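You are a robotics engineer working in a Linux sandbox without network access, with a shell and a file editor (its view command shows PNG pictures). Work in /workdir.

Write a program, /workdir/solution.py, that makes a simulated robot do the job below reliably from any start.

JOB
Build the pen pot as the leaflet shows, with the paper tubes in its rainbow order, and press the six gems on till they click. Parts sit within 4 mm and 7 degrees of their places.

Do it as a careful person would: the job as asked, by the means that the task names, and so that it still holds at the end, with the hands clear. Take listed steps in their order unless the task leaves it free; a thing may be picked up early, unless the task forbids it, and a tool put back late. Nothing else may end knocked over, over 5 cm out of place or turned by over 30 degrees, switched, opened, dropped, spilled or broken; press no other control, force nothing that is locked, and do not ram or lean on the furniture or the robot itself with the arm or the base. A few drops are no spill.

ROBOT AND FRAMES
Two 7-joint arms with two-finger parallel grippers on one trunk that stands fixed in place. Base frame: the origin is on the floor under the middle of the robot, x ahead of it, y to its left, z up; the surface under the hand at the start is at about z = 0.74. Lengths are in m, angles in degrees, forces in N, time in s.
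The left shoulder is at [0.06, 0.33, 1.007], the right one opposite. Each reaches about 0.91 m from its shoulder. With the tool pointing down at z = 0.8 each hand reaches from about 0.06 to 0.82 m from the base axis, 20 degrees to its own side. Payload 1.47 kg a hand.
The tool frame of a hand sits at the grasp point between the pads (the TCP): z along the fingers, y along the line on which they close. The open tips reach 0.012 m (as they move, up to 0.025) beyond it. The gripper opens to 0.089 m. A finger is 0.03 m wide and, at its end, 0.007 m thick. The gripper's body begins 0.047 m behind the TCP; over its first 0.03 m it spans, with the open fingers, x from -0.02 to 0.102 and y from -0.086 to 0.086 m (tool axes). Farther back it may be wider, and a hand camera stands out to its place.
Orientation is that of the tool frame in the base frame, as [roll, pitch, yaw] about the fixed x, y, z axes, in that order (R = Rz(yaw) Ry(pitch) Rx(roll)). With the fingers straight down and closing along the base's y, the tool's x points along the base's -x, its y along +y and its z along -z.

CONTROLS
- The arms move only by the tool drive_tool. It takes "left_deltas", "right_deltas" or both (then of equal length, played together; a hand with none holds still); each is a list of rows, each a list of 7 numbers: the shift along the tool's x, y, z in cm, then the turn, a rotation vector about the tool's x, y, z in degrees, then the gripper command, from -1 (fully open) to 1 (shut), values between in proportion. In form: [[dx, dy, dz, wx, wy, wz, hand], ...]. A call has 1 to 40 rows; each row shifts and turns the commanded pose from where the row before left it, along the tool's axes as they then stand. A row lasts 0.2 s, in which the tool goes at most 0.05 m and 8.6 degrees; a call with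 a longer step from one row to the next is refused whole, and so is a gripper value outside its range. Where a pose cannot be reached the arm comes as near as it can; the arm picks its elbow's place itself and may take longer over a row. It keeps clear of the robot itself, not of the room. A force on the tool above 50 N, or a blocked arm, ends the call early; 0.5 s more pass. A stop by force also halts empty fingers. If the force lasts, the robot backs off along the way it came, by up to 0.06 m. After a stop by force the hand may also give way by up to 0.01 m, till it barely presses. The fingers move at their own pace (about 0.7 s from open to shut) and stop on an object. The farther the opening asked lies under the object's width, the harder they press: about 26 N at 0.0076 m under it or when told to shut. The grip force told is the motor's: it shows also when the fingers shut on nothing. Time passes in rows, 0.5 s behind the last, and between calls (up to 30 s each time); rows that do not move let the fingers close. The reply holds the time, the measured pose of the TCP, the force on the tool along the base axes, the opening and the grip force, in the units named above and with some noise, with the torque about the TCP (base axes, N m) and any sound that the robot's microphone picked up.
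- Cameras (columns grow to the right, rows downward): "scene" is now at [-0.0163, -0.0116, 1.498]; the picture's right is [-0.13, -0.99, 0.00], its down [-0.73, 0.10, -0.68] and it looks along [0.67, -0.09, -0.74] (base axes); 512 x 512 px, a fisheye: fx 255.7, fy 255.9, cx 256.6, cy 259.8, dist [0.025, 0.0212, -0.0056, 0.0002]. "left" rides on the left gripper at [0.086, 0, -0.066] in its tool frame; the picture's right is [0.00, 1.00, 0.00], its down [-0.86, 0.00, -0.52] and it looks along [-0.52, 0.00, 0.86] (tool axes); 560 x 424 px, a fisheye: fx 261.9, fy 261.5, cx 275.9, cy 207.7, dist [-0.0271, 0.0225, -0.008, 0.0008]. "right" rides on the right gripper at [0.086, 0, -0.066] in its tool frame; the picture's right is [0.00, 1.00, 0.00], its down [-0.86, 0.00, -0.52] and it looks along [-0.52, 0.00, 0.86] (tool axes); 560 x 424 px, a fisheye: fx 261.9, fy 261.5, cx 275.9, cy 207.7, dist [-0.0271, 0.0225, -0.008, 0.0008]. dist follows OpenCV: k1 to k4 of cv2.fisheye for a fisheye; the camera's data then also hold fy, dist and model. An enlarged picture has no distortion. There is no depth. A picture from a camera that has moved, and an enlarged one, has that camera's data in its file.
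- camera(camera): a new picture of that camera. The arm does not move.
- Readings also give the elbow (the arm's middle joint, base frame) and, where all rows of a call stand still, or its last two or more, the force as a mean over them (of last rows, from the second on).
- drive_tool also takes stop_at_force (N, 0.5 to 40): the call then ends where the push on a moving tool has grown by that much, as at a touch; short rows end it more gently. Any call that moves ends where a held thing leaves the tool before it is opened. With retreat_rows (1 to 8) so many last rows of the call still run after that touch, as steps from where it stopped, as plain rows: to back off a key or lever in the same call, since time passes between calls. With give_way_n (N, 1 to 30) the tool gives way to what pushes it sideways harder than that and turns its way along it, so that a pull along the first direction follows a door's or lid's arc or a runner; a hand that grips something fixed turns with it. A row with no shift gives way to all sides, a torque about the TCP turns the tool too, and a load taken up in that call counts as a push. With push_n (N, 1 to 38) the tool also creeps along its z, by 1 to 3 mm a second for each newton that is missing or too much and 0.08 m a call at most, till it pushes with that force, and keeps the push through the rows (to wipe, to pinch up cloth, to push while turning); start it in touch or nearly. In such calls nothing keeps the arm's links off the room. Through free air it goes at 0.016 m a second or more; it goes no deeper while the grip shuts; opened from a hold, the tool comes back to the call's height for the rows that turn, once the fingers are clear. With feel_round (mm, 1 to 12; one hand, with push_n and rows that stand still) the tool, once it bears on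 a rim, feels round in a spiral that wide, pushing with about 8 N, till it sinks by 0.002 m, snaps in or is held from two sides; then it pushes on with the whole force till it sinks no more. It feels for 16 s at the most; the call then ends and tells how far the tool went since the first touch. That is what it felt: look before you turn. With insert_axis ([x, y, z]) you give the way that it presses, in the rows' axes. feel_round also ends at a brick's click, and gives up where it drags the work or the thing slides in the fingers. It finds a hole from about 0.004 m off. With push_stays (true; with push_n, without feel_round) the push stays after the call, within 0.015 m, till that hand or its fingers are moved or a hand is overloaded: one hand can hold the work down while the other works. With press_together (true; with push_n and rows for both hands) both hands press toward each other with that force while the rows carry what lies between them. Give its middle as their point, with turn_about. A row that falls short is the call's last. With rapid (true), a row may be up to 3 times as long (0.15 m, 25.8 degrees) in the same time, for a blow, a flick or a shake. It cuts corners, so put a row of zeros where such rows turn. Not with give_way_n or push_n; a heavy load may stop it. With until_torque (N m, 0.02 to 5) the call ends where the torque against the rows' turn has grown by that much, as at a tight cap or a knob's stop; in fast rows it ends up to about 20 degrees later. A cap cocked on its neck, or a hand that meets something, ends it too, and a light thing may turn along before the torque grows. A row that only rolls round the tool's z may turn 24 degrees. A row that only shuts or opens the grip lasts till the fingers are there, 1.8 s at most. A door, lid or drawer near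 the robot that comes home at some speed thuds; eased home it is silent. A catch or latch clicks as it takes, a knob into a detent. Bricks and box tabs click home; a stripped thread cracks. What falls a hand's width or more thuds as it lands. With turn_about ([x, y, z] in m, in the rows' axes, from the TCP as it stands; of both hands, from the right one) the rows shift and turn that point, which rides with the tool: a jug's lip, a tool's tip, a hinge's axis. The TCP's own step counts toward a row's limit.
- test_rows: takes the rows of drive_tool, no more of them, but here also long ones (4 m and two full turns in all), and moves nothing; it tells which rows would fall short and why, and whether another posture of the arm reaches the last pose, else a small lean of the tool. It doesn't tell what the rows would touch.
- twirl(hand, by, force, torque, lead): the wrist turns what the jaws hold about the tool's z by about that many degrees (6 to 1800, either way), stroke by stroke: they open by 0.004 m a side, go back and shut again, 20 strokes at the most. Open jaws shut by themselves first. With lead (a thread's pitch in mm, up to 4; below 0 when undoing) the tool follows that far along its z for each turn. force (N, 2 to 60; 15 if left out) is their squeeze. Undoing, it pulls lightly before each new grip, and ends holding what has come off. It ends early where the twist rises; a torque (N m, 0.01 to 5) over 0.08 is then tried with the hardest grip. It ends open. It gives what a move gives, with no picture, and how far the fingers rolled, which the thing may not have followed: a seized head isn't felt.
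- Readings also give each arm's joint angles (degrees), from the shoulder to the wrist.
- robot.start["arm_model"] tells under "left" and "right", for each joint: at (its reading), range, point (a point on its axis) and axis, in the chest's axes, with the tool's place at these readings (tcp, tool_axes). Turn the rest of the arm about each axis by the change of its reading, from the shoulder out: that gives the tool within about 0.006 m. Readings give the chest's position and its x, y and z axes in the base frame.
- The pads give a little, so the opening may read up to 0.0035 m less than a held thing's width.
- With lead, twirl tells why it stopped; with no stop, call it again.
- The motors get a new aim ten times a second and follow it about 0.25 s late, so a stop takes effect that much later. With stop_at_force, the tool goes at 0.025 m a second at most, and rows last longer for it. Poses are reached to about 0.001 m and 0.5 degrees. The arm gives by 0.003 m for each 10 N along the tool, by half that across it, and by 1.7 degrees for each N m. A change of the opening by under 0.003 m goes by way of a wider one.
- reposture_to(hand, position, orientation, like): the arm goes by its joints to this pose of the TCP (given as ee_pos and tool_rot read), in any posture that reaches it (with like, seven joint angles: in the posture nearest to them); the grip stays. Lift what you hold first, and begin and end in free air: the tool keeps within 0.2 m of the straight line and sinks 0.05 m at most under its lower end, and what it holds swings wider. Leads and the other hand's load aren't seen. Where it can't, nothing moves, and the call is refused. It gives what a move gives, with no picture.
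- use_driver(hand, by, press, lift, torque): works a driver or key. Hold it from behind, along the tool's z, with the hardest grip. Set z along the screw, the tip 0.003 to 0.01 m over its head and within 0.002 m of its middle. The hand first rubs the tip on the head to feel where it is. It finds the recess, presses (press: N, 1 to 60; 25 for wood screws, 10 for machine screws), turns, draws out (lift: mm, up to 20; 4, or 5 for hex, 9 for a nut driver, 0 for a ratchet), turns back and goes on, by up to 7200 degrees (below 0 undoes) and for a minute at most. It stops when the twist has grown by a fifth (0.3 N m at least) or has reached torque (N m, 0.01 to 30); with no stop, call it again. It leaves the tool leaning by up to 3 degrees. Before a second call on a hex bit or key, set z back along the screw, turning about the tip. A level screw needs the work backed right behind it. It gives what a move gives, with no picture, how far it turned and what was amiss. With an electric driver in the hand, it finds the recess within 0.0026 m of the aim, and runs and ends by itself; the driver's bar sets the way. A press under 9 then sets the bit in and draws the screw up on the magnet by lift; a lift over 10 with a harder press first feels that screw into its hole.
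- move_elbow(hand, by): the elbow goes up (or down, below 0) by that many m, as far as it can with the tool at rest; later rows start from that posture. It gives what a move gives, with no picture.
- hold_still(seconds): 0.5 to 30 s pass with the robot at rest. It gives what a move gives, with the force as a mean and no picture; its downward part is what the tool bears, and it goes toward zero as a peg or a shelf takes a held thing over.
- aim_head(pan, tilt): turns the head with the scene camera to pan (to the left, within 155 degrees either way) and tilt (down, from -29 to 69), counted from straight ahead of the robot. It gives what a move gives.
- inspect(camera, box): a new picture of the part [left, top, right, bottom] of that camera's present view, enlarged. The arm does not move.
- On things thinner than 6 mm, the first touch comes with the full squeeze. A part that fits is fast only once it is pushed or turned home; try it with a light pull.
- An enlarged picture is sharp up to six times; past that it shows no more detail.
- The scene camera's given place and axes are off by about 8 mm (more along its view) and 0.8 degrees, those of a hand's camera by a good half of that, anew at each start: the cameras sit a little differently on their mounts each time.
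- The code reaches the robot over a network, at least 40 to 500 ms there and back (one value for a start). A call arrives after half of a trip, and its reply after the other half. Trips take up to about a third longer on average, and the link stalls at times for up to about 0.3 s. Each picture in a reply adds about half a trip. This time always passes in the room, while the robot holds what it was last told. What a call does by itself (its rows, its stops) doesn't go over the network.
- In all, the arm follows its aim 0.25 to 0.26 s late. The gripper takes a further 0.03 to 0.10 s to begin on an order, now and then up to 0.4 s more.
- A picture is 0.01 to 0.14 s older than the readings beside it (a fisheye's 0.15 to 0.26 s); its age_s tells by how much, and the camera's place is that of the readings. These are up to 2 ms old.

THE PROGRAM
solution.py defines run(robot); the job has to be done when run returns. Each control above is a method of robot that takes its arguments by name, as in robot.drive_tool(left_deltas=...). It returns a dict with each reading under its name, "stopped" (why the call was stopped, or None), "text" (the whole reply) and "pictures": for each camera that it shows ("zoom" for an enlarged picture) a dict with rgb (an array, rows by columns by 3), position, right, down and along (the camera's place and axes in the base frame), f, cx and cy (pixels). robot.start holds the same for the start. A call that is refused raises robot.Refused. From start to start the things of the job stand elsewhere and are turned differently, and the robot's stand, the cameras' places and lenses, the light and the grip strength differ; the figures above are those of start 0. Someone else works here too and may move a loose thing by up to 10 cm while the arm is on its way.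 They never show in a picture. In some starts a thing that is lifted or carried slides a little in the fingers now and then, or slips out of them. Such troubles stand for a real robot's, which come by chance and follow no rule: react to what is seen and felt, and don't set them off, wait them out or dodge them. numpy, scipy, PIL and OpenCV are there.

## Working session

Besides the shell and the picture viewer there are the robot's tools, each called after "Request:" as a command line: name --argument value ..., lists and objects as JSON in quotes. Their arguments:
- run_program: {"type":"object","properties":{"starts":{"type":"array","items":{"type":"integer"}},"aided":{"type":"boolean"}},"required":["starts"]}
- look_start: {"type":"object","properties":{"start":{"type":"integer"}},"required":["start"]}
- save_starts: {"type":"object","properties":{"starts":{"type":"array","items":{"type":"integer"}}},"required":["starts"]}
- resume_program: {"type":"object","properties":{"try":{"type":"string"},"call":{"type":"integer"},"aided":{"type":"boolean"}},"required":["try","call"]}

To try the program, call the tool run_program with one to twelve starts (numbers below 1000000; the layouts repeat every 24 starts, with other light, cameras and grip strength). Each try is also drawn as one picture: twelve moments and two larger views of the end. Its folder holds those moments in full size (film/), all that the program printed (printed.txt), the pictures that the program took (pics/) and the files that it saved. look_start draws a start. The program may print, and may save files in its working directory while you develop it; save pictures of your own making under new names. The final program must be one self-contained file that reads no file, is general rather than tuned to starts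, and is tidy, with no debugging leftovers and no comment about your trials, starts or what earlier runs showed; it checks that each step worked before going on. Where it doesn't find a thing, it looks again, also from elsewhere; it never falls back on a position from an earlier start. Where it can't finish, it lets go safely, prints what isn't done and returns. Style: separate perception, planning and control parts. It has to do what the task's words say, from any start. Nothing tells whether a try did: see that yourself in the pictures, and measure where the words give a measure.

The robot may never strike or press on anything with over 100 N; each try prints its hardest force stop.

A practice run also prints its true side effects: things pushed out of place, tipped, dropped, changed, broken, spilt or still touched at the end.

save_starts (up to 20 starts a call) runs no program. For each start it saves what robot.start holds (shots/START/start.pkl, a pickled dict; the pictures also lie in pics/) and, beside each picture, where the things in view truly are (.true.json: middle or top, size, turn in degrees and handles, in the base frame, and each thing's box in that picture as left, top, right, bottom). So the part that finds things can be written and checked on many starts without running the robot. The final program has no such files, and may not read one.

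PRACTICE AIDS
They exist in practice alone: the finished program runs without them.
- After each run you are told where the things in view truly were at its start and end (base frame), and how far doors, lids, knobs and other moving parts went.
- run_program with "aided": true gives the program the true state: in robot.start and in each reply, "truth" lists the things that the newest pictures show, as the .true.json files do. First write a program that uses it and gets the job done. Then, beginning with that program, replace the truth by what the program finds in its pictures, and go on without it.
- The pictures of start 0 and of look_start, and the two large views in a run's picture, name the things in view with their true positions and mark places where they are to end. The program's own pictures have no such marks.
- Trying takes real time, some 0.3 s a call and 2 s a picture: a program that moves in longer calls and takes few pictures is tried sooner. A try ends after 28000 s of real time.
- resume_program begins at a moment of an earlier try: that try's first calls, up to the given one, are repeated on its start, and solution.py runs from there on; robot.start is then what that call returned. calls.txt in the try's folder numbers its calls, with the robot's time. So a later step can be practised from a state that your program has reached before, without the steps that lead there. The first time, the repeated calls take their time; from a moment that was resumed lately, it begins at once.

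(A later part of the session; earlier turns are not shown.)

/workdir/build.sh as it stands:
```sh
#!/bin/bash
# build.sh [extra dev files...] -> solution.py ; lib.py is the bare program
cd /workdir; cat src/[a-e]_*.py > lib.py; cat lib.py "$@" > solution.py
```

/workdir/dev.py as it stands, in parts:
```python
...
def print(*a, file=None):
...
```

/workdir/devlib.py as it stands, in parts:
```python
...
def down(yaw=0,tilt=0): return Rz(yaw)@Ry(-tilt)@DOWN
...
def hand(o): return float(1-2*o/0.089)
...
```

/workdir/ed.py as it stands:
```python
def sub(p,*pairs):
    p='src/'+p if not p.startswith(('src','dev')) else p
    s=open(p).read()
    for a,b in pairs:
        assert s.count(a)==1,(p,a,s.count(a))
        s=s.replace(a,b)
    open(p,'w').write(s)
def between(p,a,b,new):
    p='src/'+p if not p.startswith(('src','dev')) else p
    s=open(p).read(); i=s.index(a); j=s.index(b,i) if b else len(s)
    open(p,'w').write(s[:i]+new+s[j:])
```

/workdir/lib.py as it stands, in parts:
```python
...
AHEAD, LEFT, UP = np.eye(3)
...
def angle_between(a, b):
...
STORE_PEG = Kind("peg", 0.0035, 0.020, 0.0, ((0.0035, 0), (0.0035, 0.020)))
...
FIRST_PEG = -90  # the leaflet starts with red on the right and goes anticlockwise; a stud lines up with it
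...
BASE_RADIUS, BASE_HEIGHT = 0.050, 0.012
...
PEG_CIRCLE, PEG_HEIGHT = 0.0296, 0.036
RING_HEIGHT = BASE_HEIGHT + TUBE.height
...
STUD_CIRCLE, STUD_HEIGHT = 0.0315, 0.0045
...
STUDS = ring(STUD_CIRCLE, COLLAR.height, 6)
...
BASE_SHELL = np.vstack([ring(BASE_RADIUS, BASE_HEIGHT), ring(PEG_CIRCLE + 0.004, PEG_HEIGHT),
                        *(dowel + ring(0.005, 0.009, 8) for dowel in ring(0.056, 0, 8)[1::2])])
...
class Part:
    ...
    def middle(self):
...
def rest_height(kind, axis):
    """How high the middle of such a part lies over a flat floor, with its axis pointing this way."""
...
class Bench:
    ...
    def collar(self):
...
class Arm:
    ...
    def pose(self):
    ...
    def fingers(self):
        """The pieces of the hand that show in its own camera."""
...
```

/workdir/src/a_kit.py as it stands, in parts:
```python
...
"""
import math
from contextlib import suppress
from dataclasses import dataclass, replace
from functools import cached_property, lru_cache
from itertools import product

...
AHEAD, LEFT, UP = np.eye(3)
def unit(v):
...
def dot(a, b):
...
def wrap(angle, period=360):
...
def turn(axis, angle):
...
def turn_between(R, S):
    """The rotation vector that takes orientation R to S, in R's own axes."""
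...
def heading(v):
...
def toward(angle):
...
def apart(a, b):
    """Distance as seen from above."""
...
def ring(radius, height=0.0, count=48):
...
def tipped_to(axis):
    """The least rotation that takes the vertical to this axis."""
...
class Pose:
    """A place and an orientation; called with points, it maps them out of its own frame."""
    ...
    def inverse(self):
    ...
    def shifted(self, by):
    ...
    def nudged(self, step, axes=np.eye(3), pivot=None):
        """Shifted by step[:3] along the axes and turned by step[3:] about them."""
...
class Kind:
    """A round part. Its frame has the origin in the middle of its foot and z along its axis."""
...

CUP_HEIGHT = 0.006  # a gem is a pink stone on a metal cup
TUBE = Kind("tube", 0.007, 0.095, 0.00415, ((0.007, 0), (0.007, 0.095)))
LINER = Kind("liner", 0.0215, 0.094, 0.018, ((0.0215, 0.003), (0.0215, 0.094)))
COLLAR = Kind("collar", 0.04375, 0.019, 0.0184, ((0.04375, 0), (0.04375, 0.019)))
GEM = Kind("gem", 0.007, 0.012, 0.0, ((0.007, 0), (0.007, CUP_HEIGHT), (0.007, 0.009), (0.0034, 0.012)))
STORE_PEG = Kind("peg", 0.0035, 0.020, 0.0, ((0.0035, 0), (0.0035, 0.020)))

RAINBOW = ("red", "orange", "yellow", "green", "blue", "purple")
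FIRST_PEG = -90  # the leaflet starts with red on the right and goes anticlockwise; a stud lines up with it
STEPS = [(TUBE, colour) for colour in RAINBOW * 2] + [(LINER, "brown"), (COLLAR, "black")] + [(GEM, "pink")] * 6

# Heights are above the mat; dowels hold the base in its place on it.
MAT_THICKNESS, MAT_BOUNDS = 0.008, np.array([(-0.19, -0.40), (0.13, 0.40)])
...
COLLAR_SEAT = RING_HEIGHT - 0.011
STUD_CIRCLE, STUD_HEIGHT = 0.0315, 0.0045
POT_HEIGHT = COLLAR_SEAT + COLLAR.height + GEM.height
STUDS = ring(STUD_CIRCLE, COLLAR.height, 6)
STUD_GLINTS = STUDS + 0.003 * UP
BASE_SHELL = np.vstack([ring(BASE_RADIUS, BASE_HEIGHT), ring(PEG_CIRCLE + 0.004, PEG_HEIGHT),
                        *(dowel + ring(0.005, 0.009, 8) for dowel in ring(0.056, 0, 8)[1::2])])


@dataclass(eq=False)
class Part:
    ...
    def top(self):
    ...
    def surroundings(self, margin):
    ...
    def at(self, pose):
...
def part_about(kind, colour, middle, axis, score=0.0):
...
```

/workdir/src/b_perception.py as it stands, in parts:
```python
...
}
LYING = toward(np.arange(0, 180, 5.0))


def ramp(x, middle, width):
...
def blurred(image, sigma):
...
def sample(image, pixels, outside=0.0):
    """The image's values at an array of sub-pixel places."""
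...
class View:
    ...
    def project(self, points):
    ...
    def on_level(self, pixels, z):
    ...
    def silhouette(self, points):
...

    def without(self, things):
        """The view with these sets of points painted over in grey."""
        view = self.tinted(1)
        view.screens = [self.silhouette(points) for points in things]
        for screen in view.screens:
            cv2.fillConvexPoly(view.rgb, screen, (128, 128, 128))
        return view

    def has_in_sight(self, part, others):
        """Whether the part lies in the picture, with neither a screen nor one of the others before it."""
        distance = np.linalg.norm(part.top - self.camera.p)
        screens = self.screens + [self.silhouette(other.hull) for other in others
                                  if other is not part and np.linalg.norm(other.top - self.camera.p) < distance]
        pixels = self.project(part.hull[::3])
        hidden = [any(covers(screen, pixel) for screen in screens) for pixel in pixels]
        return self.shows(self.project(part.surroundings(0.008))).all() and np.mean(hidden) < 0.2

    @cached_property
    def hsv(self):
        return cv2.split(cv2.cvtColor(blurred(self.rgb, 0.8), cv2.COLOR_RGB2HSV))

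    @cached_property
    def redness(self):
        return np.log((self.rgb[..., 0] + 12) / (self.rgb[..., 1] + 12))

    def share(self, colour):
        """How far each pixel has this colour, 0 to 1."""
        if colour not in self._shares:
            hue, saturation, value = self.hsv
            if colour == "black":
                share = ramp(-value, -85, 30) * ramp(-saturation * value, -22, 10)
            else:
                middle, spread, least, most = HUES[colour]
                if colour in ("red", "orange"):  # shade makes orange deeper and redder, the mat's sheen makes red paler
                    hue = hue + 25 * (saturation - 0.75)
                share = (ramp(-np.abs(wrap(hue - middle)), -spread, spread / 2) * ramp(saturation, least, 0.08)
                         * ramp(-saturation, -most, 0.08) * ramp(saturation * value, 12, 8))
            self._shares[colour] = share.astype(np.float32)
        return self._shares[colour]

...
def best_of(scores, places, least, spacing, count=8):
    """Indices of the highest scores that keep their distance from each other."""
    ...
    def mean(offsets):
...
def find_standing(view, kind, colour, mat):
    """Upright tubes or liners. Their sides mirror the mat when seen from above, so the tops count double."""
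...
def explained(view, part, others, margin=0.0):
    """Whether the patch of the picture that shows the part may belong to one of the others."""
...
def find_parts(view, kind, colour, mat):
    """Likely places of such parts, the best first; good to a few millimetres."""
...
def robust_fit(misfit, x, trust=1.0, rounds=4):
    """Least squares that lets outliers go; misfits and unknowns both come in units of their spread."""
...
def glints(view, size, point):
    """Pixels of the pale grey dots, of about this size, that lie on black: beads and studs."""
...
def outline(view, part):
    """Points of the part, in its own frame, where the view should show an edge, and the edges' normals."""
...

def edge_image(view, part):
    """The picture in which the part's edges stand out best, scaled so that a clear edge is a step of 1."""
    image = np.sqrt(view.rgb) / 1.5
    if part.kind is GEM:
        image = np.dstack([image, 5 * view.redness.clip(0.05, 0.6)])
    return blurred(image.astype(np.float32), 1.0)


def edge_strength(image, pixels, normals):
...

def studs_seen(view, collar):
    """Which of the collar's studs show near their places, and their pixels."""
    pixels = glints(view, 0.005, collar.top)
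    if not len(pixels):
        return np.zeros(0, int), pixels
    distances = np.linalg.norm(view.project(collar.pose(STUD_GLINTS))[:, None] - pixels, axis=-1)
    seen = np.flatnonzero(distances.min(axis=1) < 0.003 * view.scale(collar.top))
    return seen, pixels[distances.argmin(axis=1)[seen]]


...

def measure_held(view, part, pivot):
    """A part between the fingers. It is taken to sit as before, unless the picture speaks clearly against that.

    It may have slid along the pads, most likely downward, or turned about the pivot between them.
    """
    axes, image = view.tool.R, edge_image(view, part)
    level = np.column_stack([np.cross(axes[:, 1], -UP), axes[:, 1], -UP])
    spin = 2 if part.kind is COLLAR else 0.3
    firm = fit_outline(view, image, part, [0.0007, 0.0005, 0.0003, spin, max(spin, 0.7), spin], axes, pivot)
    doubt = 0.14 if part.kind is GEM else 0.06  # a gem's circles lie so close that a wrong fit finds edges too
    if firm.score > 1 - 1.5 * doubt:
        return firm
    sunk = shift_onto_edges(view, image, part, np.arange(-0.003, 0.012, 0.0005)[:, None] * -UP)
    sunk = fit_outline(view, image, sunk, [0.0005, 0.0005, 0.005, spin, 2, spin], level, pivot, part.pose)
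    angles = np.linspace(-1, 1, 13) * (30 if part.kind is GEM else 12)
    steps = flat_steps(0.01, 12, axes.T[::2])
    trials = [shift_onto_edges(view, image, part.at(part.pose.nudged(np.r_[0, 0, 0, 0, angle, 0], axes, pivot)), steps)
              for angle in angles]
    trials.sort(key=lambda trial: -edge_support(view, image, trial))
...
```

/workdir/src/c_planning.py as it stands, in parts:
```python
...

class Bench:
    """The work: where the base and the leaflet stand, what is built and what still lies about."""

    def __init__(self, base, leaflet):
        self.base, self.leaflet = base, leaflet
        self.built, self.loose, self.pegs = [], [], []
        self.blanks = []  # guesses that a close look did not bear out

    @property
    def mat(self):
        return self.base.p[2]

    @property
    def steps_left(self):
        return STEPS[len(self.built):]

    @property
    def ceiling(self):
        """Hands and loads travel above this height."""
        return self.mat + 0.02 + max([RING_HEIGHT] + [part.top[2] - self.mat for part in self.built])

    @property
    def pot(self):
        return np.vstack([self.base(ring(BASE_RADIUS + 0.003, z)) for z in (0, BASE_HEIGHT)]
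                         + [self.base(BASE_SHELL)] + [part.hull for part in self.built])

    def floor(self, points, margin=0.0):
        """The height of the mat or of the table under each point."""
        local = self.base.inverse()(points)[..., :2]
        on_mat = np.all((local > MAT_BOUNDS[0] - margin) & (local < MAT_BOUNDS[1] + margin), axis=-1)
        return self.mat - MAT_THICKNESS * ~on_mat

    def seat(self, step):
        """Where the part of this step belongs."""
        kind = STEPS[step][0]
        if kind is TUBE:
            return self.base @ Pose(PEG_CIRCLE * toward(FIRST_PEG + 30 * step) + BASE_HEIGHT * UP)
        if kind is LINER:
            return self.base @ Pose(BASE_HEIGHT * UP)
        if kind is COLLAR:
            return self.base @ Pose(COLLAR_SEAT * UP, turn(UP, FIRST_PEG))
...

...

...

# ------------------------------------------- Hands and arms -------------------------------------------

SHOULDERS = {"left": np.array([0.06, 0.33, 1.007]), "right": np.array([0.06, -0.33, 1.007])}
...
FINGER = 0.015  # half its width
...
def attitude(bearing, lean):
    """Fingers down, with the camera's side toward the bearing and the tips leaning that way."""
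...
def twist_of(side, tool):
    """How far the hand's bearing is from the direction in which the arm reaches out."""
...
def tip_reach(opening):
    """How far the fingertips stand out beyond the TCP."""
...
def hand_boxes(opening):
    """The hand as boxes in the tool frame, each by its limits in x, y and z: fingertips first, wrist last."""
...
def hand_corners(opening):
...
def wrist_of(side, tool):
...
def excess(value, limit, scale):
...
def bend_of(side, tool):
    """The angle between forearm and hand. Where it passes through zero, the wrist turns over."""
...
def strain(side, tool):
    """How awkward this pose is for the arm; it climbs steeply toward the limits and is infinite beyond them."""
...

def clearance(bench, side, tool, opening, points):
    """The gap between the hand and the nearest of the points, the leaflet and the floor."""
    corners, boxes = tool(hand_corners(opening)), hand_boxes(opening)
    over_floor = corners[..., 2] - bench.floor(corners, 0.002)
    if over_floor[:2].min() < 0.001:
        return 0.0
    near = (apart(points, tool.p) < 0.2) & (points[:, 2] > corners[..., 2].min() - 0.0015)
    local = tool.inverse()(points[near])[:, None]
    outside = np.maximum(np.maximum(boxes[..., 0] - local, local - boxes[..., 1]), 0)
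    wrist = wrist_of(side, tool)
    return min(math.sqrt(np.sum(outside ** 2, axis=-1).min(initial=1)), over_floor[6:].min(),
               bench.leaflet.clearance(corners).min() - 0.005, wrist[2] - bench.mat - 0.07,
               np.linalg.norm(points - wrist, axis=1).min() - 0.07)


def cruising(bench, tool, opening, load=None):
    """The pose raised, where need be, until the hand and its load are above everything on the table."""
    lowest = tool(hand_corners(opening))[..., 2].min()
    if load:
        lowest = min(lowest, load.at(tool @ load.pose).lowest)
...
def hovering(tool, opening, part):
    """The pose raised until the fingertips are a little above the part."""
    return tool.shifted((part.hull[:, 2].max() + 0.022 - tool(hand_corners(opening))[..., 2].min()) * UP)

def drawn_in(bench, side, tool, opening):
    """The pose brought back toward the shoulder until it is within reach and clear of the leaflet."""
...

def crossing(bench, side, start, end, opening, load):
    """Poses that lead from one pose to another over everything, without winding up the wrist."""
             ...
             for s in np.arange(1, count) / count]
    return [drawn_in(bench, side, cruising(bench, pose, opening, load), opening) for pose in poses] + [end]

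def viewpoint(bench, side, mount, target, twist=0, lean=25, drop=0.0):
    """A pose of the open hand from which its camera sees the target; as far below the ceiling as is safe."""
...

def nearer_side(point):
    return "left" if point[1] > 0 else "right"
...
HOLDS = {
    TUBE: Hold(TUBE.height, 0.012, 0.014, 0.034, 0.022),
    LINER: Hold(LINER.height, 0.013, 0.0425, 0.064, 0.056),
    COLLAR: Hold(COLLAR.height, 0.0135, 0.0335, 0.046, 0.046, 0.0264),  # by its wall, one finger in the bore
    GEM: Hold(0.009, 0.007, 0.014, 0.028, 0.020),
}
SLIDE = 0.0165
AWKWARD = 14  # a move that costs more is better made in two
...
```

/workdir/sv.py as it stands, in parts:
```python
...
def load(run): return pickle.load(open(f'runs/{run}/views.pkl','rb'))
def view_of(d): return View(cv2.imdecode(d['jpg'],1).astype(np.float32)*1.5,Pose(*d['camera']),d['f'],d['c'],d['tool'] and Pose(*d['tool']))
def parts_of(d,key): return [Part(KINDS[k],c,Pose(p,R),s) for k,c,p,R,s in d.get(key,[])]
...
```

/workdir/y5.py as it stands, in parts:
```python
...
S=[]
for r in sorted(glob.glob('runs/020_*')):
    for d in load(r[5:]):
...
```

```bash
cd /workdir && cp -r src src_020 && cat > e1.py <<'E'
from ed import *
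sub('a_kit.py',
('''CUP_HEIGHT = 0.006  # a gem is a pink stone on a metal cup
''',''),
('''GEM = Kind("gem", 0.007, 0.012, 0.0, ((0.007, 0), (0.007, CUP_HEIGHT), (0.007, 0.009), (0.0034, 0.012)))''',
 '''GEM = Kind("gem", 0.007, 0.0125, 0.0, ((0.007, 0), (0.007, 0.0056), (0.007, 0.0089), (0.004, 0.0125)))'''),
('''STORE_PEG = Kind("peg", 0.0035, 0.020, 0.0, ((0.0035, 0), (0.0035, 0.020)))
''','''STORE_PEG = Kind("peg", 0.0035, 0.020, 0.0, ((0.0035, 0), (0.0035, 0.020)))
GEM_CUP, GEM_STONE = (np.vstack([ring(*circle, 24) for circle in GEM.profile[part]]) for part in np.s_[:2, 1:])
'''),
('''[(GEM, "pink")] * 6
''','''[(GEM, "pink")] * 6
COLLAR_STEP = STEPS.index((COLLAR, "black"))
'''),
('''POT_HEIGHT = COLLAR_SEAT + COLLAR.height + GEM.height
''',''),
('''for dowel in ring(0.056, 0, 8)[1::2])])
''','''for dowel in ring(0.056, 0, 8)[1::2])])
MAT_RIM = np.vstack([np.linspace((x, y, 0), (u, v, 0), 150) for (x, y), (u, v) in combinations(product(*MAT_BOUNDS.T), 2)
                     if x == u or y == v])
'''),
('from itertools import product','from itertools import combinations, product'),
('import math\n','import math\nfrom collections import Counter\n'),
)
sub('b_perception.py',
('''    def share(self, colour):''','''    @cached_property
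    def tones(self):
        """The picture scaled so that a clear edge is a step of 1, and a fourth layer that sets off pink."""
        return blurred(np.dstack([np.sqrt(self.rgb) / 1.5, 5 * self.redness.clip(0.05, 0.6)]), 1.0)

    def share(self, colour):'''),
('''    def without(self, things):''','''    def mask(self, points):
        return cv2.fillConvexPoly(np.zeros(self.rgb.shape[:2], np.uint8), self.silhouette(points), 1)

    def without(self, things):'''),
('''LYING = toward(np.arange(0, 180, 5.0))
''','''LYING = toward(np.arange(0, 180, 5.0))
ALL_WAYS = np.vstack([ring(math.sin(a), math.cos(a), 1 + round(28 * math.sin(a))) for a in np.linspace(0, math.pi, 15)])
'''),
)
between('b_perception.py','def edge_image(','def studs_seen','''def edge_strength(view, kind, pixels, normals):
    step = sample(view.tones, pixels + 1.5 * normals, np.nan) - sample(view.tones, pixels - 1.5 * normals, np.nan)
    return np.nan_to_num(np.linalg.norm(step if kind is GEM else step[..., :3], axis=-1))


def nearest_edges(view, kind, pixels, normals, span):
    """For each point, the way along its normal to the clearest edge near it, and that edge's strength."""
    ways = np.arange(-math.ceil(span) - 1, math.ceil(span) + 1.1, 0.5)
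    strength = edge_strength(view, kind, pixels[:, None] + ways[:, None] * normals[:, None], normals[:, None])
    crest = (strength[:, 1:-1] >= strength[:, :-2]) & (strength[:, 1:-1] > strength[:, 2:])
    best = (np.sqrt(strength[:, 1:-1]) * crest * np.exp(-0.5 * (ways[1:-1] / span) ** 2)).argmax(axis=1)
    rows = np.arange(len(best))
    before, here, after = (strength[rows, best + k] for k in range(3))
    fine = np.clip(0.5 * (before - after) / (before - 2 * here + after - 1e-9), -1, 1)
    return ways[best + 1] + 0.5 * fine, here * crest[rows, best]


def edge_support(view, part):
    """The share of the part's outline along which the picture has an edge."""
    points, normals = outline(view, part)
    if len(points) < 20:
        return 0.0
    tolerance = 0.7 + 0.0003 * view.scale(part.middle)
    ways, strength = nearest_edges(view, part.kind, view.project(part.pose(points)), normals, 2 * tolerance)
    return float(np.mean(ramp(strength, 0.3, 0.3) * (np.abs(ways) < tolerance)))


def shift_onto_edges(view, part, steps):
    """The part after that one of the shifts which lays its outline on the most edges."""
    points, normals = outline(view, part)
    if len(points) < 20:
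        return part
    pixels = view.project(part.pose(points) + steps[:, None])
    scores = np.sqrt(np.minimum(edge_strength(view, part.kind, pixels, normals), 2)).mean(axis=1)
    return part.at(part.pose.shifted(steps[scores.argmax()]))


''')
between('b_perception.py','def studs_seen',None,'''def stud_glints(view, collar):
    return glints(view, 0.005, collar.top) if collar.kind is COLLAR else np.zeros((0, 2))


def turned_to_studs(view, collar):
    """The collar turned about its axis until its studs lie on those in the picture."""
    local = collar.pose.inverse()(view.on_level(stud_glints(view, collar), collar.top[2] + 0.003))
    local = local[np.abs(np.hypot(local[:, 0], local[:, 1]) - STUD_CIRCLE) < 0.004]
    if not len(local):
        return collar
    offsets = wrap(heading(local)[:, None] - heading(local), 60)
    leader = (np.abs(offsets) < 6).sum(axis=0).argmax()
    angle = wrap(heading(local[leader]) + np.median(offsets[np.abs(offsets[:, leader]) < 6, leader]), 60)
    return collar.at(collar.pose @ Pose(R=turn(UP, angle)))


def match_outline(view, part, dots, span):
    """Pair the part's outline with the edges within about span of it, and its studs with the dots near them.

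    Returns a function that gives the misfits of a pose, and how far each of them is to be trusted.
    """
    points, normals = outline(view, part)
    if len(points) < 20:
        return lambda pose: np.zeros(1), np.zeros(1)
    pixels, scale = view.project(part.pose(points)), view.scale(part.middle)
    ways, strength = nearest_edges(view, part.kind, pixels, normals, 1 + span * scale)
    edges = pixels + ways[:, None] * normals
    studs, pairs = np.nonzero(apart(view.project(part.pose(STUD_GLINTS))[:, None], dots) < 0.003 * scale)

    def misfit(pose):
        return np.r_[dot(view.project(pose(points)) - edges, normals)[:, 0],
                     (view.project(pose(STUD_GLINTS[studs])) - dots[pairs]).ravel()] / (0.5 + 0.2 * span * scale)

    return misfit, np.r_[0.2 * ramp(strength, 0.3, 0.4), np.ones(2 * len(studs))]


def fit_outline(views, part, play, axes=np.eye(3), pivot=None, prior=None):
    """Fit the part's pose to the pictures. It may leave the prior by about play: three shifts, three turns."""
    prior = prior or part.pose
    pivot = prior((0, 0, part.kind.height / 2)) if pivot is None else pivot
    play = np.maximum(play, 1e-6)
    spin = part.pose.R @ prior.R.T
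    x = np.r_[(part.pose.p - pivot - spin @ (prior.p - pivot)) @ axes, turn_between(np.eye(3), spin) @ axes] / play
    dots = [stud_glints(view, part) for view in views]
    for span in (0.0012, 0.0009, 0.0006, 0.0004, 0.0004):
        misfits, trust = zip(*(match_outline(view, part, its_dots, span) for view, its_dots in zip(views, dots)))
        x = robust_fit(lambda x: np.concatenate([misfit(prior.nudged(x * play, axes, pivot)) for misfit in misfits]),
                       x, np.concatenate(trust), 2)
        part = part.at(prior.nudged(x * play, axes, pivot))
    return replace(part, score=np.mean([edge_support(view, part) for view in views]))


def measure_at(view, guess, play, span=0.004):
    """The part that lies within about span of the guess, seen from above."""
    count = round(span / 0.0004)
    part = shift_onto_edges(view, guess, np.mgrid[-count:count + 1, -count:count + 1, :1].reshape(3, -1).T * 0.0004)
    return fit_outline([view], turned_to_studs(view, part), play)


def shows_colour(view, part):
    """Whether the part's top has its colour in the picture."""
    kind = part.kind
    face = ring((kind.radius + kind.bore) / 2, kind.height, 24)
    return sample(view.share(part.colour), view.project(part.pose(face))).mean() > 0.25


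def patch_expected(view, part):
    """The pixels at which the part would show its colour. A gem is a pink stone on a metal cup."""
    if part.kind is not GEM:
        return view.mask(part.hull)
    pink = view.mask(part.pose(GEM_STONE))
    if part.pose.inverse()(view.camera.p)[2] < GEM_CUP[-1, 2]:
        pink &= 1 - view.mask(part.pose(GEM_CUP))
    return pink


def patch_seen(view, part, margin=0.005):
    """The pixels near the part that have its colour."""
    coloured = view.redness > 0.36 if part.kind is GEM else view.share(part.colour) > 0.5
    return coloured & view.mask(part.surroundings(margin))


def overlap(view, part, patch):
    expected = patch_expected(view, part)
    return np.count_nonzero(expected & patch) / max(np.count_nonzero(expected | patch), 1)


def centroid(patch):
    moments = cv2.moments(patch, True)
    return np.array([moments["m10"], moments["m01"]]) / moments["m00"] if moments["m00"] else None


def onto_patches(views, patches, part):
    """The part shifted until the colour that it would show is centred on the patches, and rated by the overlap.

    One view cannot tell how high it lies; then it keeps its level.
    """
    targets = [centroid(patch) for patch in patches]
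    for _ in range(2):
        weights, pull = np.diag([1e-6, 1e-6, 1e-3]), np.zeros(3)
        for view, target in zip(views, targets):
            expected, ray = centroid(patch_expected(view, part)), unit(part.middle - view.camera.p)
            if expected is not None and target is not None:
                across = np.eye(3) - np.outer(ray, ray)
                weights = weights + across
                pull += across @ view.camera.R[:, :2] @ (target - expected) / view.scale(part.middle)
        part = part.at(part.pose.shifted(np.linalg.solve(weights, pull)))
    return replace(part, score=np.mean([overlap(view, part, patch) for view, patch in zip(views, patches)]))


def measure_fallen(views, like):
    """The part that lies near this one in any attitude, from views from several sides; None if there is none."""
    kind, parts = like.kind, [like]
    for margin, spread in ((0.02, 0), (0.01, 0.1), (0.005, 0.04)):
        patches = [patch_seen(view, parts[0], margin) for view in views]
        axes = [(part, unit(part.pose(way) - part.pose.p)) for part in parts for way in (UP, *ring(spread, 1, 8))]
        trials = [part_about(kind, like.colour, part.middle, axis)
                  for part, axis in (axes if spread else product(parts, ALL_WAYS))]
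        parts = sorted((onto_patches(views, patches, trial) for trial in trials), key=lambda part: -part.score)[:4]
    if parts[0].score < 0.35:
        return None
    parts = [fit_outline(views, part, [0.003, 0.003, 0.003, 5, 5, 5]) for part in parts]
    return max(parts, key=lambda part: part.score)


def on_floor(camera, part, level):
    """The part moved along the line of sight until it rests on this level."""
    ray = part.middle - camera.p
    return part.at(part.pose.shifted(ray * (level - part.lowest) / ray[2]))


def measure_standing(view, guess, mat):
    """The guess made exact, and set on the mat or the table where it rests on one of them."""
    lean, spin = (5, 10) if guess.kind is COLLAR else (2, 0)
    rise = 0 if guess.kind in (TUBE, LINER) else 0.006
    part = measure_at(view, guess, [0.01, 0.01, rise, lean, lean, spin], 0.0012 if guess.kind is GEM else 0.004)
    if part.lowest > mat + 0.006:
        return part
    level = min(mat, mat - MAT_THICKNESS, key=lambda z: abs(z - part.lowest))
    part = on_floor(view.camera, part, level)
    if part.kind is not TUBE and part.pose.tilt < 2.5:
        part, lean = part.at(Pose(part.pose.p, tipped_to(part.pose.axis).T @ part.pose.R)), 0
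        part = part.at(part.pose.shifted((level - part.lowest) * UP))
    return fit_outline([view], part, [0.01, 0.01, 0.001 * (lean > 2), lean, lean, spin])


def sight(view, like, mat):
    """The part of this kind and colour that stands about where it was thought to be, or None."""
    kind, colour = like.kind, like.colour
    found = find_standing(view, kind, colour, mat) if kind in (TUBE, LINER) else find_parts(view, kind, colour, mat)
    near = [part for part in found if part.score > 0.1 and apart(part.middle, like.middle) < 0.025]
    guesses = sorted(near, key=lambda part: apart(part.middle, like.middle) / 0.1 - part.score)[:1]
    if kind in (LINER, GEM):
        guesses += [on_floor(view.camera, guess, mat - MAT_THICKNESS) for guess in guesses]
    if kind is GEM:
        guesses = [onto_patches([view], [patch_seen(view, guess)], guess) for guess in guesses]
    parts = [measure_standing(view, guess, mat) for guess in guesses]
    if kind is GEM:
        parts = [part for part in parts if part.score > 0.6 and overlap(view, part, patch_seen(view, part)) > 0.8]
    return max((part for part in parts if part.score > 0.45), key=lambda part: part.score, default=None)


def measure_held(view, part, pivot):
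    """A part between the fingers. It is taken to sit as before, unless the picture speaks clearly against that.

    It may have slid up or down, or turned about the pivot between the pads. A shift along the line of sight
    would hardly show, so none is looked for.
    """
    axes = view.tool.R
    level = np.column_stack([np.cross(axes[:, 1], -UP), axes[:, 1], -UP])
    spin = 2 if part.kind is COLLAR else 0.3
    firm = fit_outline([view], part, [0.0007, 0.0005, 0.0003, spin, max(spin, 0.7), spin], axes, pivot)
    doubt = 0.14 if part.kind is GEM else 0.06  # a gem's circles lie so close that a wrong fit finds edges too
    if firm.score > 1 - 1.5 * doubt:
        return firm
    sinking = np.arange(-0.012, 0.006, 0.0005)[:, None] * UP
    trials = [shift_onto_edges(view, part.at(part.pose.nudged(np.r_[0, 0, 0, 0, angle, 0], axes, pivot)), sinking)
              for angle in np.linspace(-1, 1, 13) * (30 if part.kind is GEM else 12)]
    sunk = fit_outline([view], trials[6], [0.0005, 0.0005, 0.005, spin, 2, spin], level, pivot, part.pose)
    trials.sort(key=lambda trial: -edge_support(view, trial))
    turned = max((fit_outline([view], trial, [0.0005, 0.0005, 0.005, spin, 10, spin], level, pivot, part.pose)
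                  for trial in trials[:3]), key=lambda trial: trial.score)
    return max((firm, 0), (sunk, doubt / 2), (turned, doubt), key=lambda way: way[0].score - way[1])[0]
''')
E
python e1.py && ./build.sh && cat > y7.py <<'E'
from sv import *
import glob
for r in sorted(glob.glob('runs/020_*')):
    V=load(r[5:]); mat=parts_of(V[11],'got')[0].pose.p[2] if V[11]['tag']=='notice' else None
    mat=[p for p in parts_of(V[11],'got') if p.kind is TUBE][0].pose.p[2]
    o1=[];o2=[]
    for i,d in enumerate(V):
        if d['tag']=='sight' and d['like'][0][0]=='gem':
            v=view_of(d); l=parts_of(d,'like')[0]; g=(parts_of(d,'got') or [None])[0]; n=sight(v,l,mat)
            o1.append(f"{i}:{'-' if g is None else 'L' if not g.stands else ''}"+('none' if n is None else f"{n.score:.2f}/{overlap(v,n,patch_seen(v,n)):.2f}/{np.linalg.norm(n.pose.p-g.pose.p)*1000:.1f}"))
        if d['tag']=='measure_held' and d['like'][0][0]=='gem':
            v=view_of(d); l=parts_of(d,'like')[0]; n=measure_held(v,l,l.pose((0,0,.007)))
            o2.append(f"{i}:{n.score:.2f}/{np.linalg.norm(n.pose.p-l.pose.p)*1000:.1f}")
    print(r[5:],*o1); print('   held',*o2)
E
python y7.py
```

```text
020_start0 13:0.96/0.97/0.8 15:0.82/0.97/0.3
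   held 14:0.86/0.2
020_start10 73:0.94/0.97/0.1 78:0.92/0.93/0.4 83:0.89/0.95/0.2 88:0.85/0.91/0.2
   held 74:0.83/0.2 79:0.85/0.2 84:0.88/0.3 89:0.83/0.6
020_start11 13:0.79/0.89/0.1 15:0.86/0.86/0.2 74:0.89/0.96/0.2 79:0.95/0.96/0.1 84:0.96/0.95/0.1 89:Lnone 90:Lnone
   held 14:0.79/0.2 75:0.88/0.1 80:0.80/0.4 85:0.86/0.2
020_start2 73:0.92/0.97/0.2 78:0.94/0.97/0.3 85:0.93/0.96/0.1 90:0.93/0.97/0.1 95:0.96/0.94/0.1 97:0.93/0.96/0.2
   held 74:0.86/0.3 79:0.86/0.5 81:0.84/0.1 86:0.86/0.3 91:0.78/0.3 96:0.90/1.5
020_start4 13:0.92/0.96/0.0 15:0.95/0.96/0.4 75:0.93/0.97/0.4 80:0.93/0.97/0.2 85:0.84/0.97/0.1 90:0.87/0.97/0.0 95:0.91/0.97/0.1 100:Lnone 104:Lnone 108:Lnone 112:Lnone 116:Lnone 120:Lnone 124:Lnone 128:Lnone
   held 14:0.88/0.1 76:0.85/0.3 81:0.85/0.2 86:0.88/0.5 91:0.89/0.2 96:0.87/0.2
020_start6 13:0.95/0.97/0.4 15:0.90/0.97/0.2 76:0.95/0.96/0.1 81:0.95/0.95/0.4 86:0.93/0.96/0.2 91:0.89/0.96/0.1 96:0.90/0.95/0.3 101:0.90/0.93/0.3
   held 14:0.89/0.7 77:0.91/0.0 82:0.92/0.3 87:0.90/0.1 92:0.85/0.2 97:0.74/0.5 102:0.88/0.1
020_start8 70:0.96/0.96/0.1 75:0.94/0.96/0.1 80:0.91/0.97/0.1 84:0.95/0.97/0.1 89:0.89/0.97/0.1 94:0.96/0.98/0.1
   held 71:0.84/0.1 76:0.83/0.1 85:0.88/0.5 90:0.89/0.3 95:0.80/0.4
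020_start9 13:0.91/0.96/0.0 15:0.90/0.96/0.1 73:0.96/0.97/0.2 78:0.95/0.97/0.2 82:0.93/0.97/0.2 87:0.87/0.97/0.1 92:0.88/0.93/0.1 97:0.96/0.97/0.2 102:0.87/0.97/0.1
   held 14:0.93/0.2 74:0.92/0.4 83:0.90/0.3 88:0.91/0.3 93:0.80/0.7 98:0.81/0.3 103:0.89/0.2
```

```bash
cd /workdir && cat > e2.py <<'E'
from ed import *
between('c_planning.py','class Bench:','# ------------------------------------------- Hands and arms','''class Bench:
    """The work: where the base and the leaflet stand, what is built and what still lies about."""

    def __init__(self, base, leaflet):
        self.base, self.leaflet = base, leaflet
        self.built = {}  # by step
        self.loose, self.pegs = [], []
        self.blanks = []  # guesses that a close look did not bear out
        self.hemmed_in = []  # parts that no hand could get at
        self.tried = []  # moves that were begun since a part was last built in

    @property
    def mat(self):
        return self.base.p[2]

    @property
    def steps_left(self):
        return [step for step in range(len(STEPS)) if step not in self.built]

    @property
    def steps_due(self):
        """The steps that may be done now. The tubes may go on in any order, and so may the gems."""
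        return [step for step in self.steps_left if STEPS[step][0] is STEPS[self.steps_left[0]][0]]

    @property
    def ceiling(self):
        """Hands and loads travel above this height."""
        return 0.02 + max([self.mat + RING_HEIGHT] + [part.top[2] for part in self.built.values()])

    @property
    def pot(self):
        """Points round what is built, with a margin."""
        return np.vstack([self.base(ring(BASE_RADIUS + 0.003, z)) for z in (0, BASE_HEIGHT)] + [self.base(BASE_SHELL)]
                         + [part.surroundings(0.007) for part in self.built.values()])

    def floor(self, points, margin=0.0):
        """The height of the mat or of the table under each point."""
        local = self.base.inverse()(points)[..., :2]
        on_mat = np.all((local > MAT_BOUNDS[0] - margin) & (local < MAT_BOUNDS[1] + margin), axis=-1)
        return self.mat - MAT_THICKNESS * ~on_mat

    def seated(self, step):
        """The part of this step where it belongs."""
        kind, colour = STEPS[step]
        if kind is TUBE:
            seat = self.base @ Pose(PEG_CIRCLE * toward(FIRST_PEG + 30 * step) + BASE_HEIGHT * UP)
        elif kind is LINER:
            seat = self.base @ Pose(BASE_HEIGHT * UP)
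        elif kind is COLLAR:
            seat = self.base @ Pose(COLLAR_SEAT * UP, turn(UP, FIRST_PEG))
        else:
            seat = Pose(self.built[COLLAR_STEP].pose(STUDS[step - COLLAR_STEP - 1]))
        return Part(kind, colour, seat)

    def before_gems(self):
        """The bench as it will be with the pot built up to the collar and the tubes' store empty."""
        bench = Bench(self.base, self.leaflet)
        bench.built = {step: self.seated(step) for step in range(COLLAR_STEP + 1)}
        bench.loose = self.known(GEM, "pink")
        bench.pegs = self.pegs + [Part(STORE_PEG, "", part.pose) for part in self.loose if part.kind is TUBE]
        return bench

    def obstacles(self, without=None):
        """Points on the mat's rim and on everything that stands on the mat or the table."""
        parts = [part for part in (*self.built.values(), *self.loose, *self.pegs) if part is not without]
        studs = [part.pose(STUDS + STUD_HEIGHT * UP) for part in parts if part.kind is COLLAR]
        return np.vstack([self.base(BASE_SHELL), self.base(MAT_RIM), *studs] + [p.pose(p.kind.shell) for p in parts])

    def free_spots(self, part, radius):
        """Places on the mat before the base with more than this much room round them, the roomiest first."""
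        spots = self.base([(x, y, 0) for x in (-0.12, -0.08) for y in np.arange(-0.3, 0.31, 0.05)])
        room = apart(spots[:, None], self.obstacles(part)).min(axis=1)
        worth = np.minimum(room, 0.07) - 0.05 * apart(spots, self.base.p) - 0.02 * apart(spots, part.middle)
        return spots[best_of(np.where(room > radius + 0.005, worth + 1, 0), spots, 0, 0.08, 4)]

    def known(self, kind, colour):
        return [part for part in self.loose if (part.kind, part.colour) == (kind, colour)]

    def revise(self, old, new=None):
        self.loose = [part for part in self.loose if part is not old] + [new] * (new is not None)

    def notice(self, view, screens=()):
        """Bring the list of loose parts up to date with a picture. Screens are things that block the view."""
        view = view.without([self.pot, self.leaflet.corners, *screens])
        loose = []
        for (kind, colour), count in Counter(STEPS[step] for step in self.steps_left).items():
            unseen = [part for part in self.known(kind, colour) if not view.has_in_sight(part, self.loose)]
            settled = unseen + [part for part in self.blanks if (part.kind, part.colour) == (kind, colour)]
            found = find_parts(view, kind, colour, self.mat)
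            found = [on_floor(view.camera, part, self.floor(part.middle)) for part in found]
            found = [part for part in found if self.within_bounds(part) and not explained(view, part, settled, 0.01)]
            loose += sorted(unseen + found, key=lambda part: -part.score)[:count]
        self.loose = loose

    def within_bounds(self, part):
        x, y, _ = self.base.inverse()(part.middle)
        return -0.25 < x < 0.3 and abs(y) < 0.6 and self.leaflet.clearance(part.middle) > -0.01


''')
sub('c_planning.py',
('''def clearance(bench, side, tool, opening, points):
    """The gap between the hand and the nearest of the points, the leaflet and the floor."""
    corners, boxes = tool(hand_corners(opening)), hand_boxes(opening)
    over_floor = corners[..., 2] - bench.floor(corners, 0.002)
    if over_floor[:2].min() < 0.001:
        return 0.0
    near = (apart(points, tool.p) < 0.2) & (points[:, 2] > corners[..., 2].min() - 0.0015)
    local = tool.inverse()(points[near])[:, None]
    outside = np.maximum(np.maximum(boxes[..., 0] - local, local - boxes[..., 1]), 0)
    wrist = wrist_of(side, tool)
    return min(math.sqrt(np.sum(outside ** 2, axis=-1).min(initial=1)), over_floor[6:].min(),
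               bench.leaflet.clearance(corners).min() - 0.005, wrist[2] - bench.mat - 0.07,
               np.linalg.norm(points - wrist, axis=1).min() - 0.07)
''','''def gap_between(boxes, points):
    outside = np.maximum(np.maximum(boxes[..., 0] - points[:, None], points[:, None] - boxes[..., 1]), 0)
    return math.sqrt(np.sum(outside ** 2, axis=-1).min(initial=1))


def clearance(bench, side, tool, opening, points):
    """The gap between the hand and the nearest of the points, the leaflet and the floor."""
    corners = tool(hand_corners(opening))
    over_floor = corners[..., 2] - bench.floor(corners, 0.002)
    if over_floor.min() < 0.001:
        return 0.0
    near = (apart(points, tool.p) < 0.3) & (points[:, 2] > corners[..., 2].min() - 0.0015)
    wrist = wrist_of(side, tool)
    return min(gap_between(hand_boxes(opening), tool.inverse()(points[near])), over_floor[6:].min(),
               bench.leaflet.clearance(corners).min() - 0.005, wrist[2] - bench.mat - 0.07,
               np.linalg.norm(points - wrist, axis=1).min() - 0.07)


def lowest_of(tool, opening):
    return tool(hand_corners(opening))[..., 2].min()
'''),
('''    lowest = tool(hand_corners(opening))[..., 2].min()
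    if load:''','''    lowest = lowest_of(tool, opening)
    if load:'''),
('''0.022 - tool(hand_corners(opening))[..., 2].min()) * UP)''','''0.022 - lowest_of(tool, opening)) * UP)'''),
('''def crossing(''','''def eased(side, tool):
    """The pose with the hand brought toward the vertical until the wrist is in no danger of turning over."""
    while bend_of(side, tool) < 20 and tool.tilt < 175:
        tool = Pose(tool.p, turn(unit(np.cross(UP, tool.axis)), 3) @ tool.R)
    return tool


def crossing('''),
('''    return [drawn_in(bench, side, cruising(bench, pose, opening, load), opening) for pose in poses] + [end]''',
 '''    return [drawn_in(bench, side, cruising(bench, eased(side, pose), opening, load), opening) for pose in poses] + [end]'''),
('''def nearer_side(''','''def vantage_points(bench, side, mount, part):
    """Up to three poses, well apart, from which the hand's camera has a clear view of the part."""
    points, chosen = bench.obstacles(part) - part.middle, []
    for twist, lean in ((-70, 0), (70, 0), (0, 25), (0, -10), (-100, 25), (100, 25), (-70, 45), (70, 45)):
        tool = viewpoint(bench, side, mount, part.middle, twist, lean, 0.08)
        ray = unit((tool @ mount).p - part.middle)
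        in_the_way = np.linalg.norm(points - np.maximum(dot(points, ray), 0.04) * ray, axis=1).min() < 0.015
        if not in_the_way and strain(side, tool) < 20 and all(angle_between(ray, other) > 20 for _, other in chosen):
            chosen.append((tool, ray))
    return sorted([tool for tool, _ in chosen[:3]], key=lambda tool: twist_of(side, tool))


def nearer_side('''),
)
between('c_planning.py','SLIDE = 0.0165',None,'''SLIDE = 0.0165  # tubes and the liner slide the last bit by themselves: the fingers do not fit into the ring
AWKWARD = 14  # a move that costs more is better made in two
RESTING_TILTS = {  # the stages by which a fallen part is righted, the last first; a gem falls the rest of each
    TUBE: ((0, 180), (90, 270)), LINER: ((0,), (90,)), COLLAR: ((0,),), GEM: ((0, 15, 30), (75, 90, 100), (130,)),
}


@dataclass
class Move:
    side: str
    pick: Pose
    goals: list
    cost: float

    def resembles(self, side, pick):
        return side == self.side and apart(pick.p, self.pick.p) < 0.03 and np.trace(pick.R.T @ self.pick.R) > 2.8


def pad_point(lean, depth, centred, opening):
    """The point between the pads that lies this far above their lowest corner, well inside their edges."""
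    sin, cos = abs(math.sin(math.radians(lean))), math.cos(math.radians(lean))
    slope = max(sin / cos, 1e-6)
    if centred:
        along = (min(2 * FINGER * cos, depth / slope) - depth * slope) / 2
    else:
        along = np.clip(0.3 * depth / slope, 0.003, FINGER * cos)
    x = along * cos + depth * sin - FINGER
    return np.array([x if lean >= 0 else -x, 0, tip_reach(opening) - depth * cos + along * sin])


def squared_up(part):
    """The part in a frame that suits the planner: quite upright, or with a level y axis where it lies."""
    if not part.stands:
        return part.at(Pose(part.pose.p, turn(UP, heading(part.pose.axis)) @ turn(LEFT, part.pose.tilt)))
    if part.kind is COLLAR:
        return part
    held = np.array([0, 0, HOLDS[part.kind].level])
    R = tipped_to(part.pose.axis) if part.pose.tilt > 4 else np.eye(3)
    return part.at(Pose(part.pose(held) - R @ held, R))


def standing_picks(part):
    """Poses in which a hand may take the part by its top, each with a measure of how little it is liked."""
    kind, hold = part.kind, HOLDS[part.kind]
    frame, held = tipped_to(part.pose.axis), part.pose((0, 0, hold.level))
    for bearing, lean, aside in product(range(-180, 180, 15), range(-24, 49, 6), {hold.aside, -hold.aside}):
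        depth = min(hold.depth, 0.007 + abs(lean) / 3000) if kind is COLLAR else hold.depth
        R = frame @ attitude(bearing, lean)
        pad = pad_point(lean, depth, kind is COLLAR, hold.width) + aside * LEFT
        yield Pose(held - R @ pad, R), ((lean - 8) / 20) ** 2


def fallen_picks(part):
    """The same for a part that lies: it is taken across its axis, and the more of it the pads cover the better."""
    kind, hold = part.kind, HOLDS[part.kind]
    tip, spine = tip_reach(hold.width), part.pose(np.linspace((0, 0, 0), (0, 0, hold.level), 60))
    if kind is GEM:
        places, enough = product([0.0045], np.linspace(-0.012, 0.012, 7), (0.003, 0.005, 0.008)), 0.008
    else:
        places, enough = product((0.017, 0.047, 0.078), (-0.011, 0, 0.011), (0.004, 0.01)), 0.01
    for (level, x, inset), flip, lean in product(places, (0, 180), range(-30, 56, 5)):
        R = attitude(heading(part.pose.axis) + flip, lean)
        pick = Pose(part.pose((0, 0, level)) - R @ (x, 0, tip - inset), R)
        across, _, along = pick.inverse()(spine).T
        covered = hold.level * np.mean(ramp(np.minimum(FINGER - np.abs(across), tip - along), 0.002, 0.003))
        if covered > enough / 3 and gap_between(hand_boxes(hold.width)[6:], pick.inverse()(part.pose(kind.shell))) > 0.003:
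            yield pick, excess(-covered, -enough, enough / 4) + (lean / 60) ** 2


def following(pick, before, after):
    """The pick pose for a part that proves to stand a little differently."""
    held = (0, 0, HOLDS[after.kind].level)
    hinge = np.cross(before.pose.axis, after.pose.axis)
    swing = turn(unit(hinge), angle_between(before.pose.axis, after.pose.axis))
    return Pose(after.pose(held) + swing @ (pick.p - before.pose(held)), swing @ pick.R)


def pinched(kind, grip):
    """The point on the axis of a held part, in the part's frame, that lies between the pads."""
    return np.clip((0.02 * UP - grip.p) @ grip.axis, 0, kind.height) * UP


def gripped(tool, part):
    """The part's pose in the tool's frame once the fingers have drawn it into their middle."""
    grip = tool.inverse() @ squared_up(part).pose
    point, square = pinched(part.kind, grip), unit(grip.axis * (1, 0, 1))
    R = turn(unit(np.cross(grip.axis, square)), angle_between(grip.axis, square)) @ grip.R
    held = grip(point)
    held[1] = math.copysign(HOLDS[part.kind].aside, held[1])
    return Pose(held - R @ point, R)


def release_poses(bench, step):
    """Where the part of this step is let go, at all turns at which it looks the same."""
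    part = bench.seated(step)
    pose = part.pose.shifted(SLIDE * (part.kind in (TUBE, LINER)) * UP)
    return [pose @ Pose(R=turn(UP, angle)) for angle in range(0, 360, 60 if part.kind is COLLAR else 15)]


def resting_poses(bench, part):
    """Sets of poses on free spots of the mat, the best first: upright, or lying so that the next grip can right it."""
    kind, judge = part.kind, Judge(bench, part.kind, part)

    def handy(pose, tilt):
        R = attitude(heading(pose.R[:, 1]) + 90 + 180 * (tilt > 180), 45)
        pick = Pose(part.at(pose).middle + 0.003 * UP - R @ pad_point(45, 0.005, True, HOLDS[kind].width), R)
        return min(judge.cost(side, pick, HOLDS[kind].wide, pick.inverse() @ pose) for side in SHOULDERS) < 5

    for tilts in ((0,),) if part.stands else RESTING_TILTS[kind]:
        poses = []
        spots = bench.free_spots(part, kind.height / 2 if tilts[0] else kind.radius + 0.01)
        for spot, tilt, angle in product(spots, tilts, range(0, 360, 15)):
            R = turn(UP, angle) @ turn(LEFT, tilt)
            pose = Pose(spot + rest_height(kind, R[:, 2]) * UP - R[:, 2] * kind.height / 2, R)
            poses += [pose] * (not tilts[0] or handy(pose, tilt))
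        yield poses


class Judge:
    """Rates poses of a hand that takes a part or puts it down."""

    def __init__(self, bench, kind, without):
        self.bench, self.kind, self.points, self.costs = bench, kind, bench.obstacles(without), {}

    def cost(self, side, tool, opening, grip):
        key = side, opening, *np.round(tool.p, 4), *np.round(tool.R[:, :2].ravel(), 3)
        if key not in self.costs:
            cost = strain(side, tool)
            if cost < math.inf:
                cost = max(cost, strain(side, cruising(self.bench, tool, opening, Part(self.kind, "", grip))))
            if cost < math.inf:
                gap = clearance(self.bench, side, tool, opening, self.points)
                cost += excess(-gap, -0.012, 0.004) + excess(-gap, -0.003, 0.0005) if gap > 0.001 else math.inf
            self.costs[key] = cost
        return self.costs[key]

    def best_goal(self, side, tool, grip, goals, limit=math.inf):
        """The cost and the goal, or None, to which a hand that is at tool can best bring its load.

        Where the fingertips would meet the mat before the load does, the load has to fall the rest.
        """
        opening, ungrip, best = HOLDS[self.kind].loose, grip.inverse(), None
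        for goal in goals:
            place = goal @ ungrip
            drop = max(self.bench.mat + 0.0015 - place(hand_corners(opening)[0])[:, 2].min(), 0)
            cost = (drop / 0.002) ** 2 + (1 - place.R[:, 1] @ tool.R[:, 1]) / 2
            if cost < limit and place.axis[2] < 0.1:
                cost += self.cost(side, place.shifted(drop * UP), opening, grip)
                if cost < limit:
                    limit, best = cost, goal
        return limit, best


def plan_move(bench, part, goals, hands, limit=60):
    """The easiest way to take the part to one of the goals with one grip; None if all cost more than the limit.

    hands gives the present pose of each hand. Grips that were tried in vain come last.
    """
    judge, part, wide = Judge(bench, part.kind, part), squared_up(part), HOLDS[part.kind].wide
    picks = standing_picks(part) if part.stands else fallen_picks(part)
    options, best = [], None
    for (pick, dislike), (side, tool) in product(picks, hands.items()):
        cost = dislike + judge.cost(side, pick, wide, pick.inverse() @ part.pose)
        if cost < limit:
            way = apart(pick.p, tool.p) / 0.5 + np.linalg.norm(turn_between(tool.R, pick.R)) / 100
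            tried = sum(move.resembles(side, pick) for move in bench.tried)
            options.append(Move(side, pick, goals, cost + way + 3 * tried))
    for move in sorted(options, key=lambda move: move.cost):
        if move.cost > limit - 0.3:
            break
        cost, goal = judge.best_goal(move.side, move.pick, move.pick.inverse() @ part.pose, goals, limit - move.cost)
        if goal:
            best = replace(move, cost=move.cost + cost)
            limit = best.cost
    return best


def direct_move(bench, part, goals, hands):
    """The move that takes the part to one of the goals with one easy grip, or None."""
    return plan_move(bench, part, goals, hands, AWKWARD) if part.stands and goals else None


def next_move(bench, part, goals, hands):
    """A move to one of the goals or, where one grip won't do, to a pose on the way there; None if there is no room."""
    move, awkward = direct_move(bench, part, goals, hands), []
    if move:
        return move
    for poses in resting_poses(bench, part):
        move = plan_move(bench, part, poses, hands)
        if move and move.cost < AWKWARD:
            return move
        awkward += [move] * bool(move)
    return min(awkward, key=lambda move: move.cost, default=None)
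''')
E
python e2.py && ./build.sh && cat test_plan.py | head -60
```

```text
from tl import *
import json
def world(s):
    t=json.load(open(f'shots/{s}/pics/000_scene.true.json'))['things']
    tb=np.array([x['centre'] for x in t if x['name']=='paper tube']); b=np.array([tb[:,0].min()+.005,(tb[:,1].max()+tb[:,1].min())/2,.748])
    B=Bench(Pose(b),Leaflet(Pose(b+[.175,0,-.008]),.23)); n=0
    for x in t:
        k={'paper tube':TUBE,'card liner':LINER,'stud collar':COLLAR,'press-on gem':GEM}[x['name']]
        col={LINER:'brown',COLLAR:'black',GEM:'pink'}.get(k) or RAINBOW[n//2]; n+=k is TUBE
        B.loose.append(Part(k,col,Pose([*x['centre'][:2],x['foot_top_z'][0]],turn(UP,x['yaw'])),1))
    return B
H={s:Pose([.26,k*.45,1.1],attitude(-15*k,20)) for s,k in(('left',1),('right',-1))}
def desc(side,p): return f'{side[0]}{twist_of(side,p):.0f}/{np.degrees(np.arcsin(p.R[2,0])):.0f}'
if __name__=='__main__':
  for s in map(int,sys.argv[1:]):
    B=world(s); out=[]; T=[]; hands=dict(H)
    for step,(k,c) in enumerate(STEPS):
        ps=sorted(B.known(k,c),key=lambda p:p.pose.p[1])
        if not ps: ps=[Part(GEM,'pink',Pose(B.base([-.1,-.3+.1*(step-14),0])))]; B.loose+=ps
        p=ps[0]; goals=spins(k,B.seat(step).shifted(UP*(.0165 if k in(TUBE,LINER) else 0))); t=time.time()
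        m=plan_move(B,p,goals,hands); T.append(time.time()-t)
        if m:
            g=m.pick.inverse()@squared_up(p).pose; cost,goal=Judge(B,k,p).best_goal(m.side,m.pick,g,goals); pl=goal@g.inverse()
            out.append(f'{k.name[0]}:{desc(m.side,m.pick)}>{twist_of(m.side,pl):.0f}({m.cost:.1f})'); hands=dict(H); hands[m.side]=pl
        else: out.append(k.name+':NONE')
        B.revise(p); B.built.append(p.at(B.seat(step)))
        if k is TUBE: B.pegs.append(Part(STORE_PEG,'',p.pose))
    print(s,B.base.p*1000,' '.join(out),'time',np.round([np.mean(T),max(T)],1))
```

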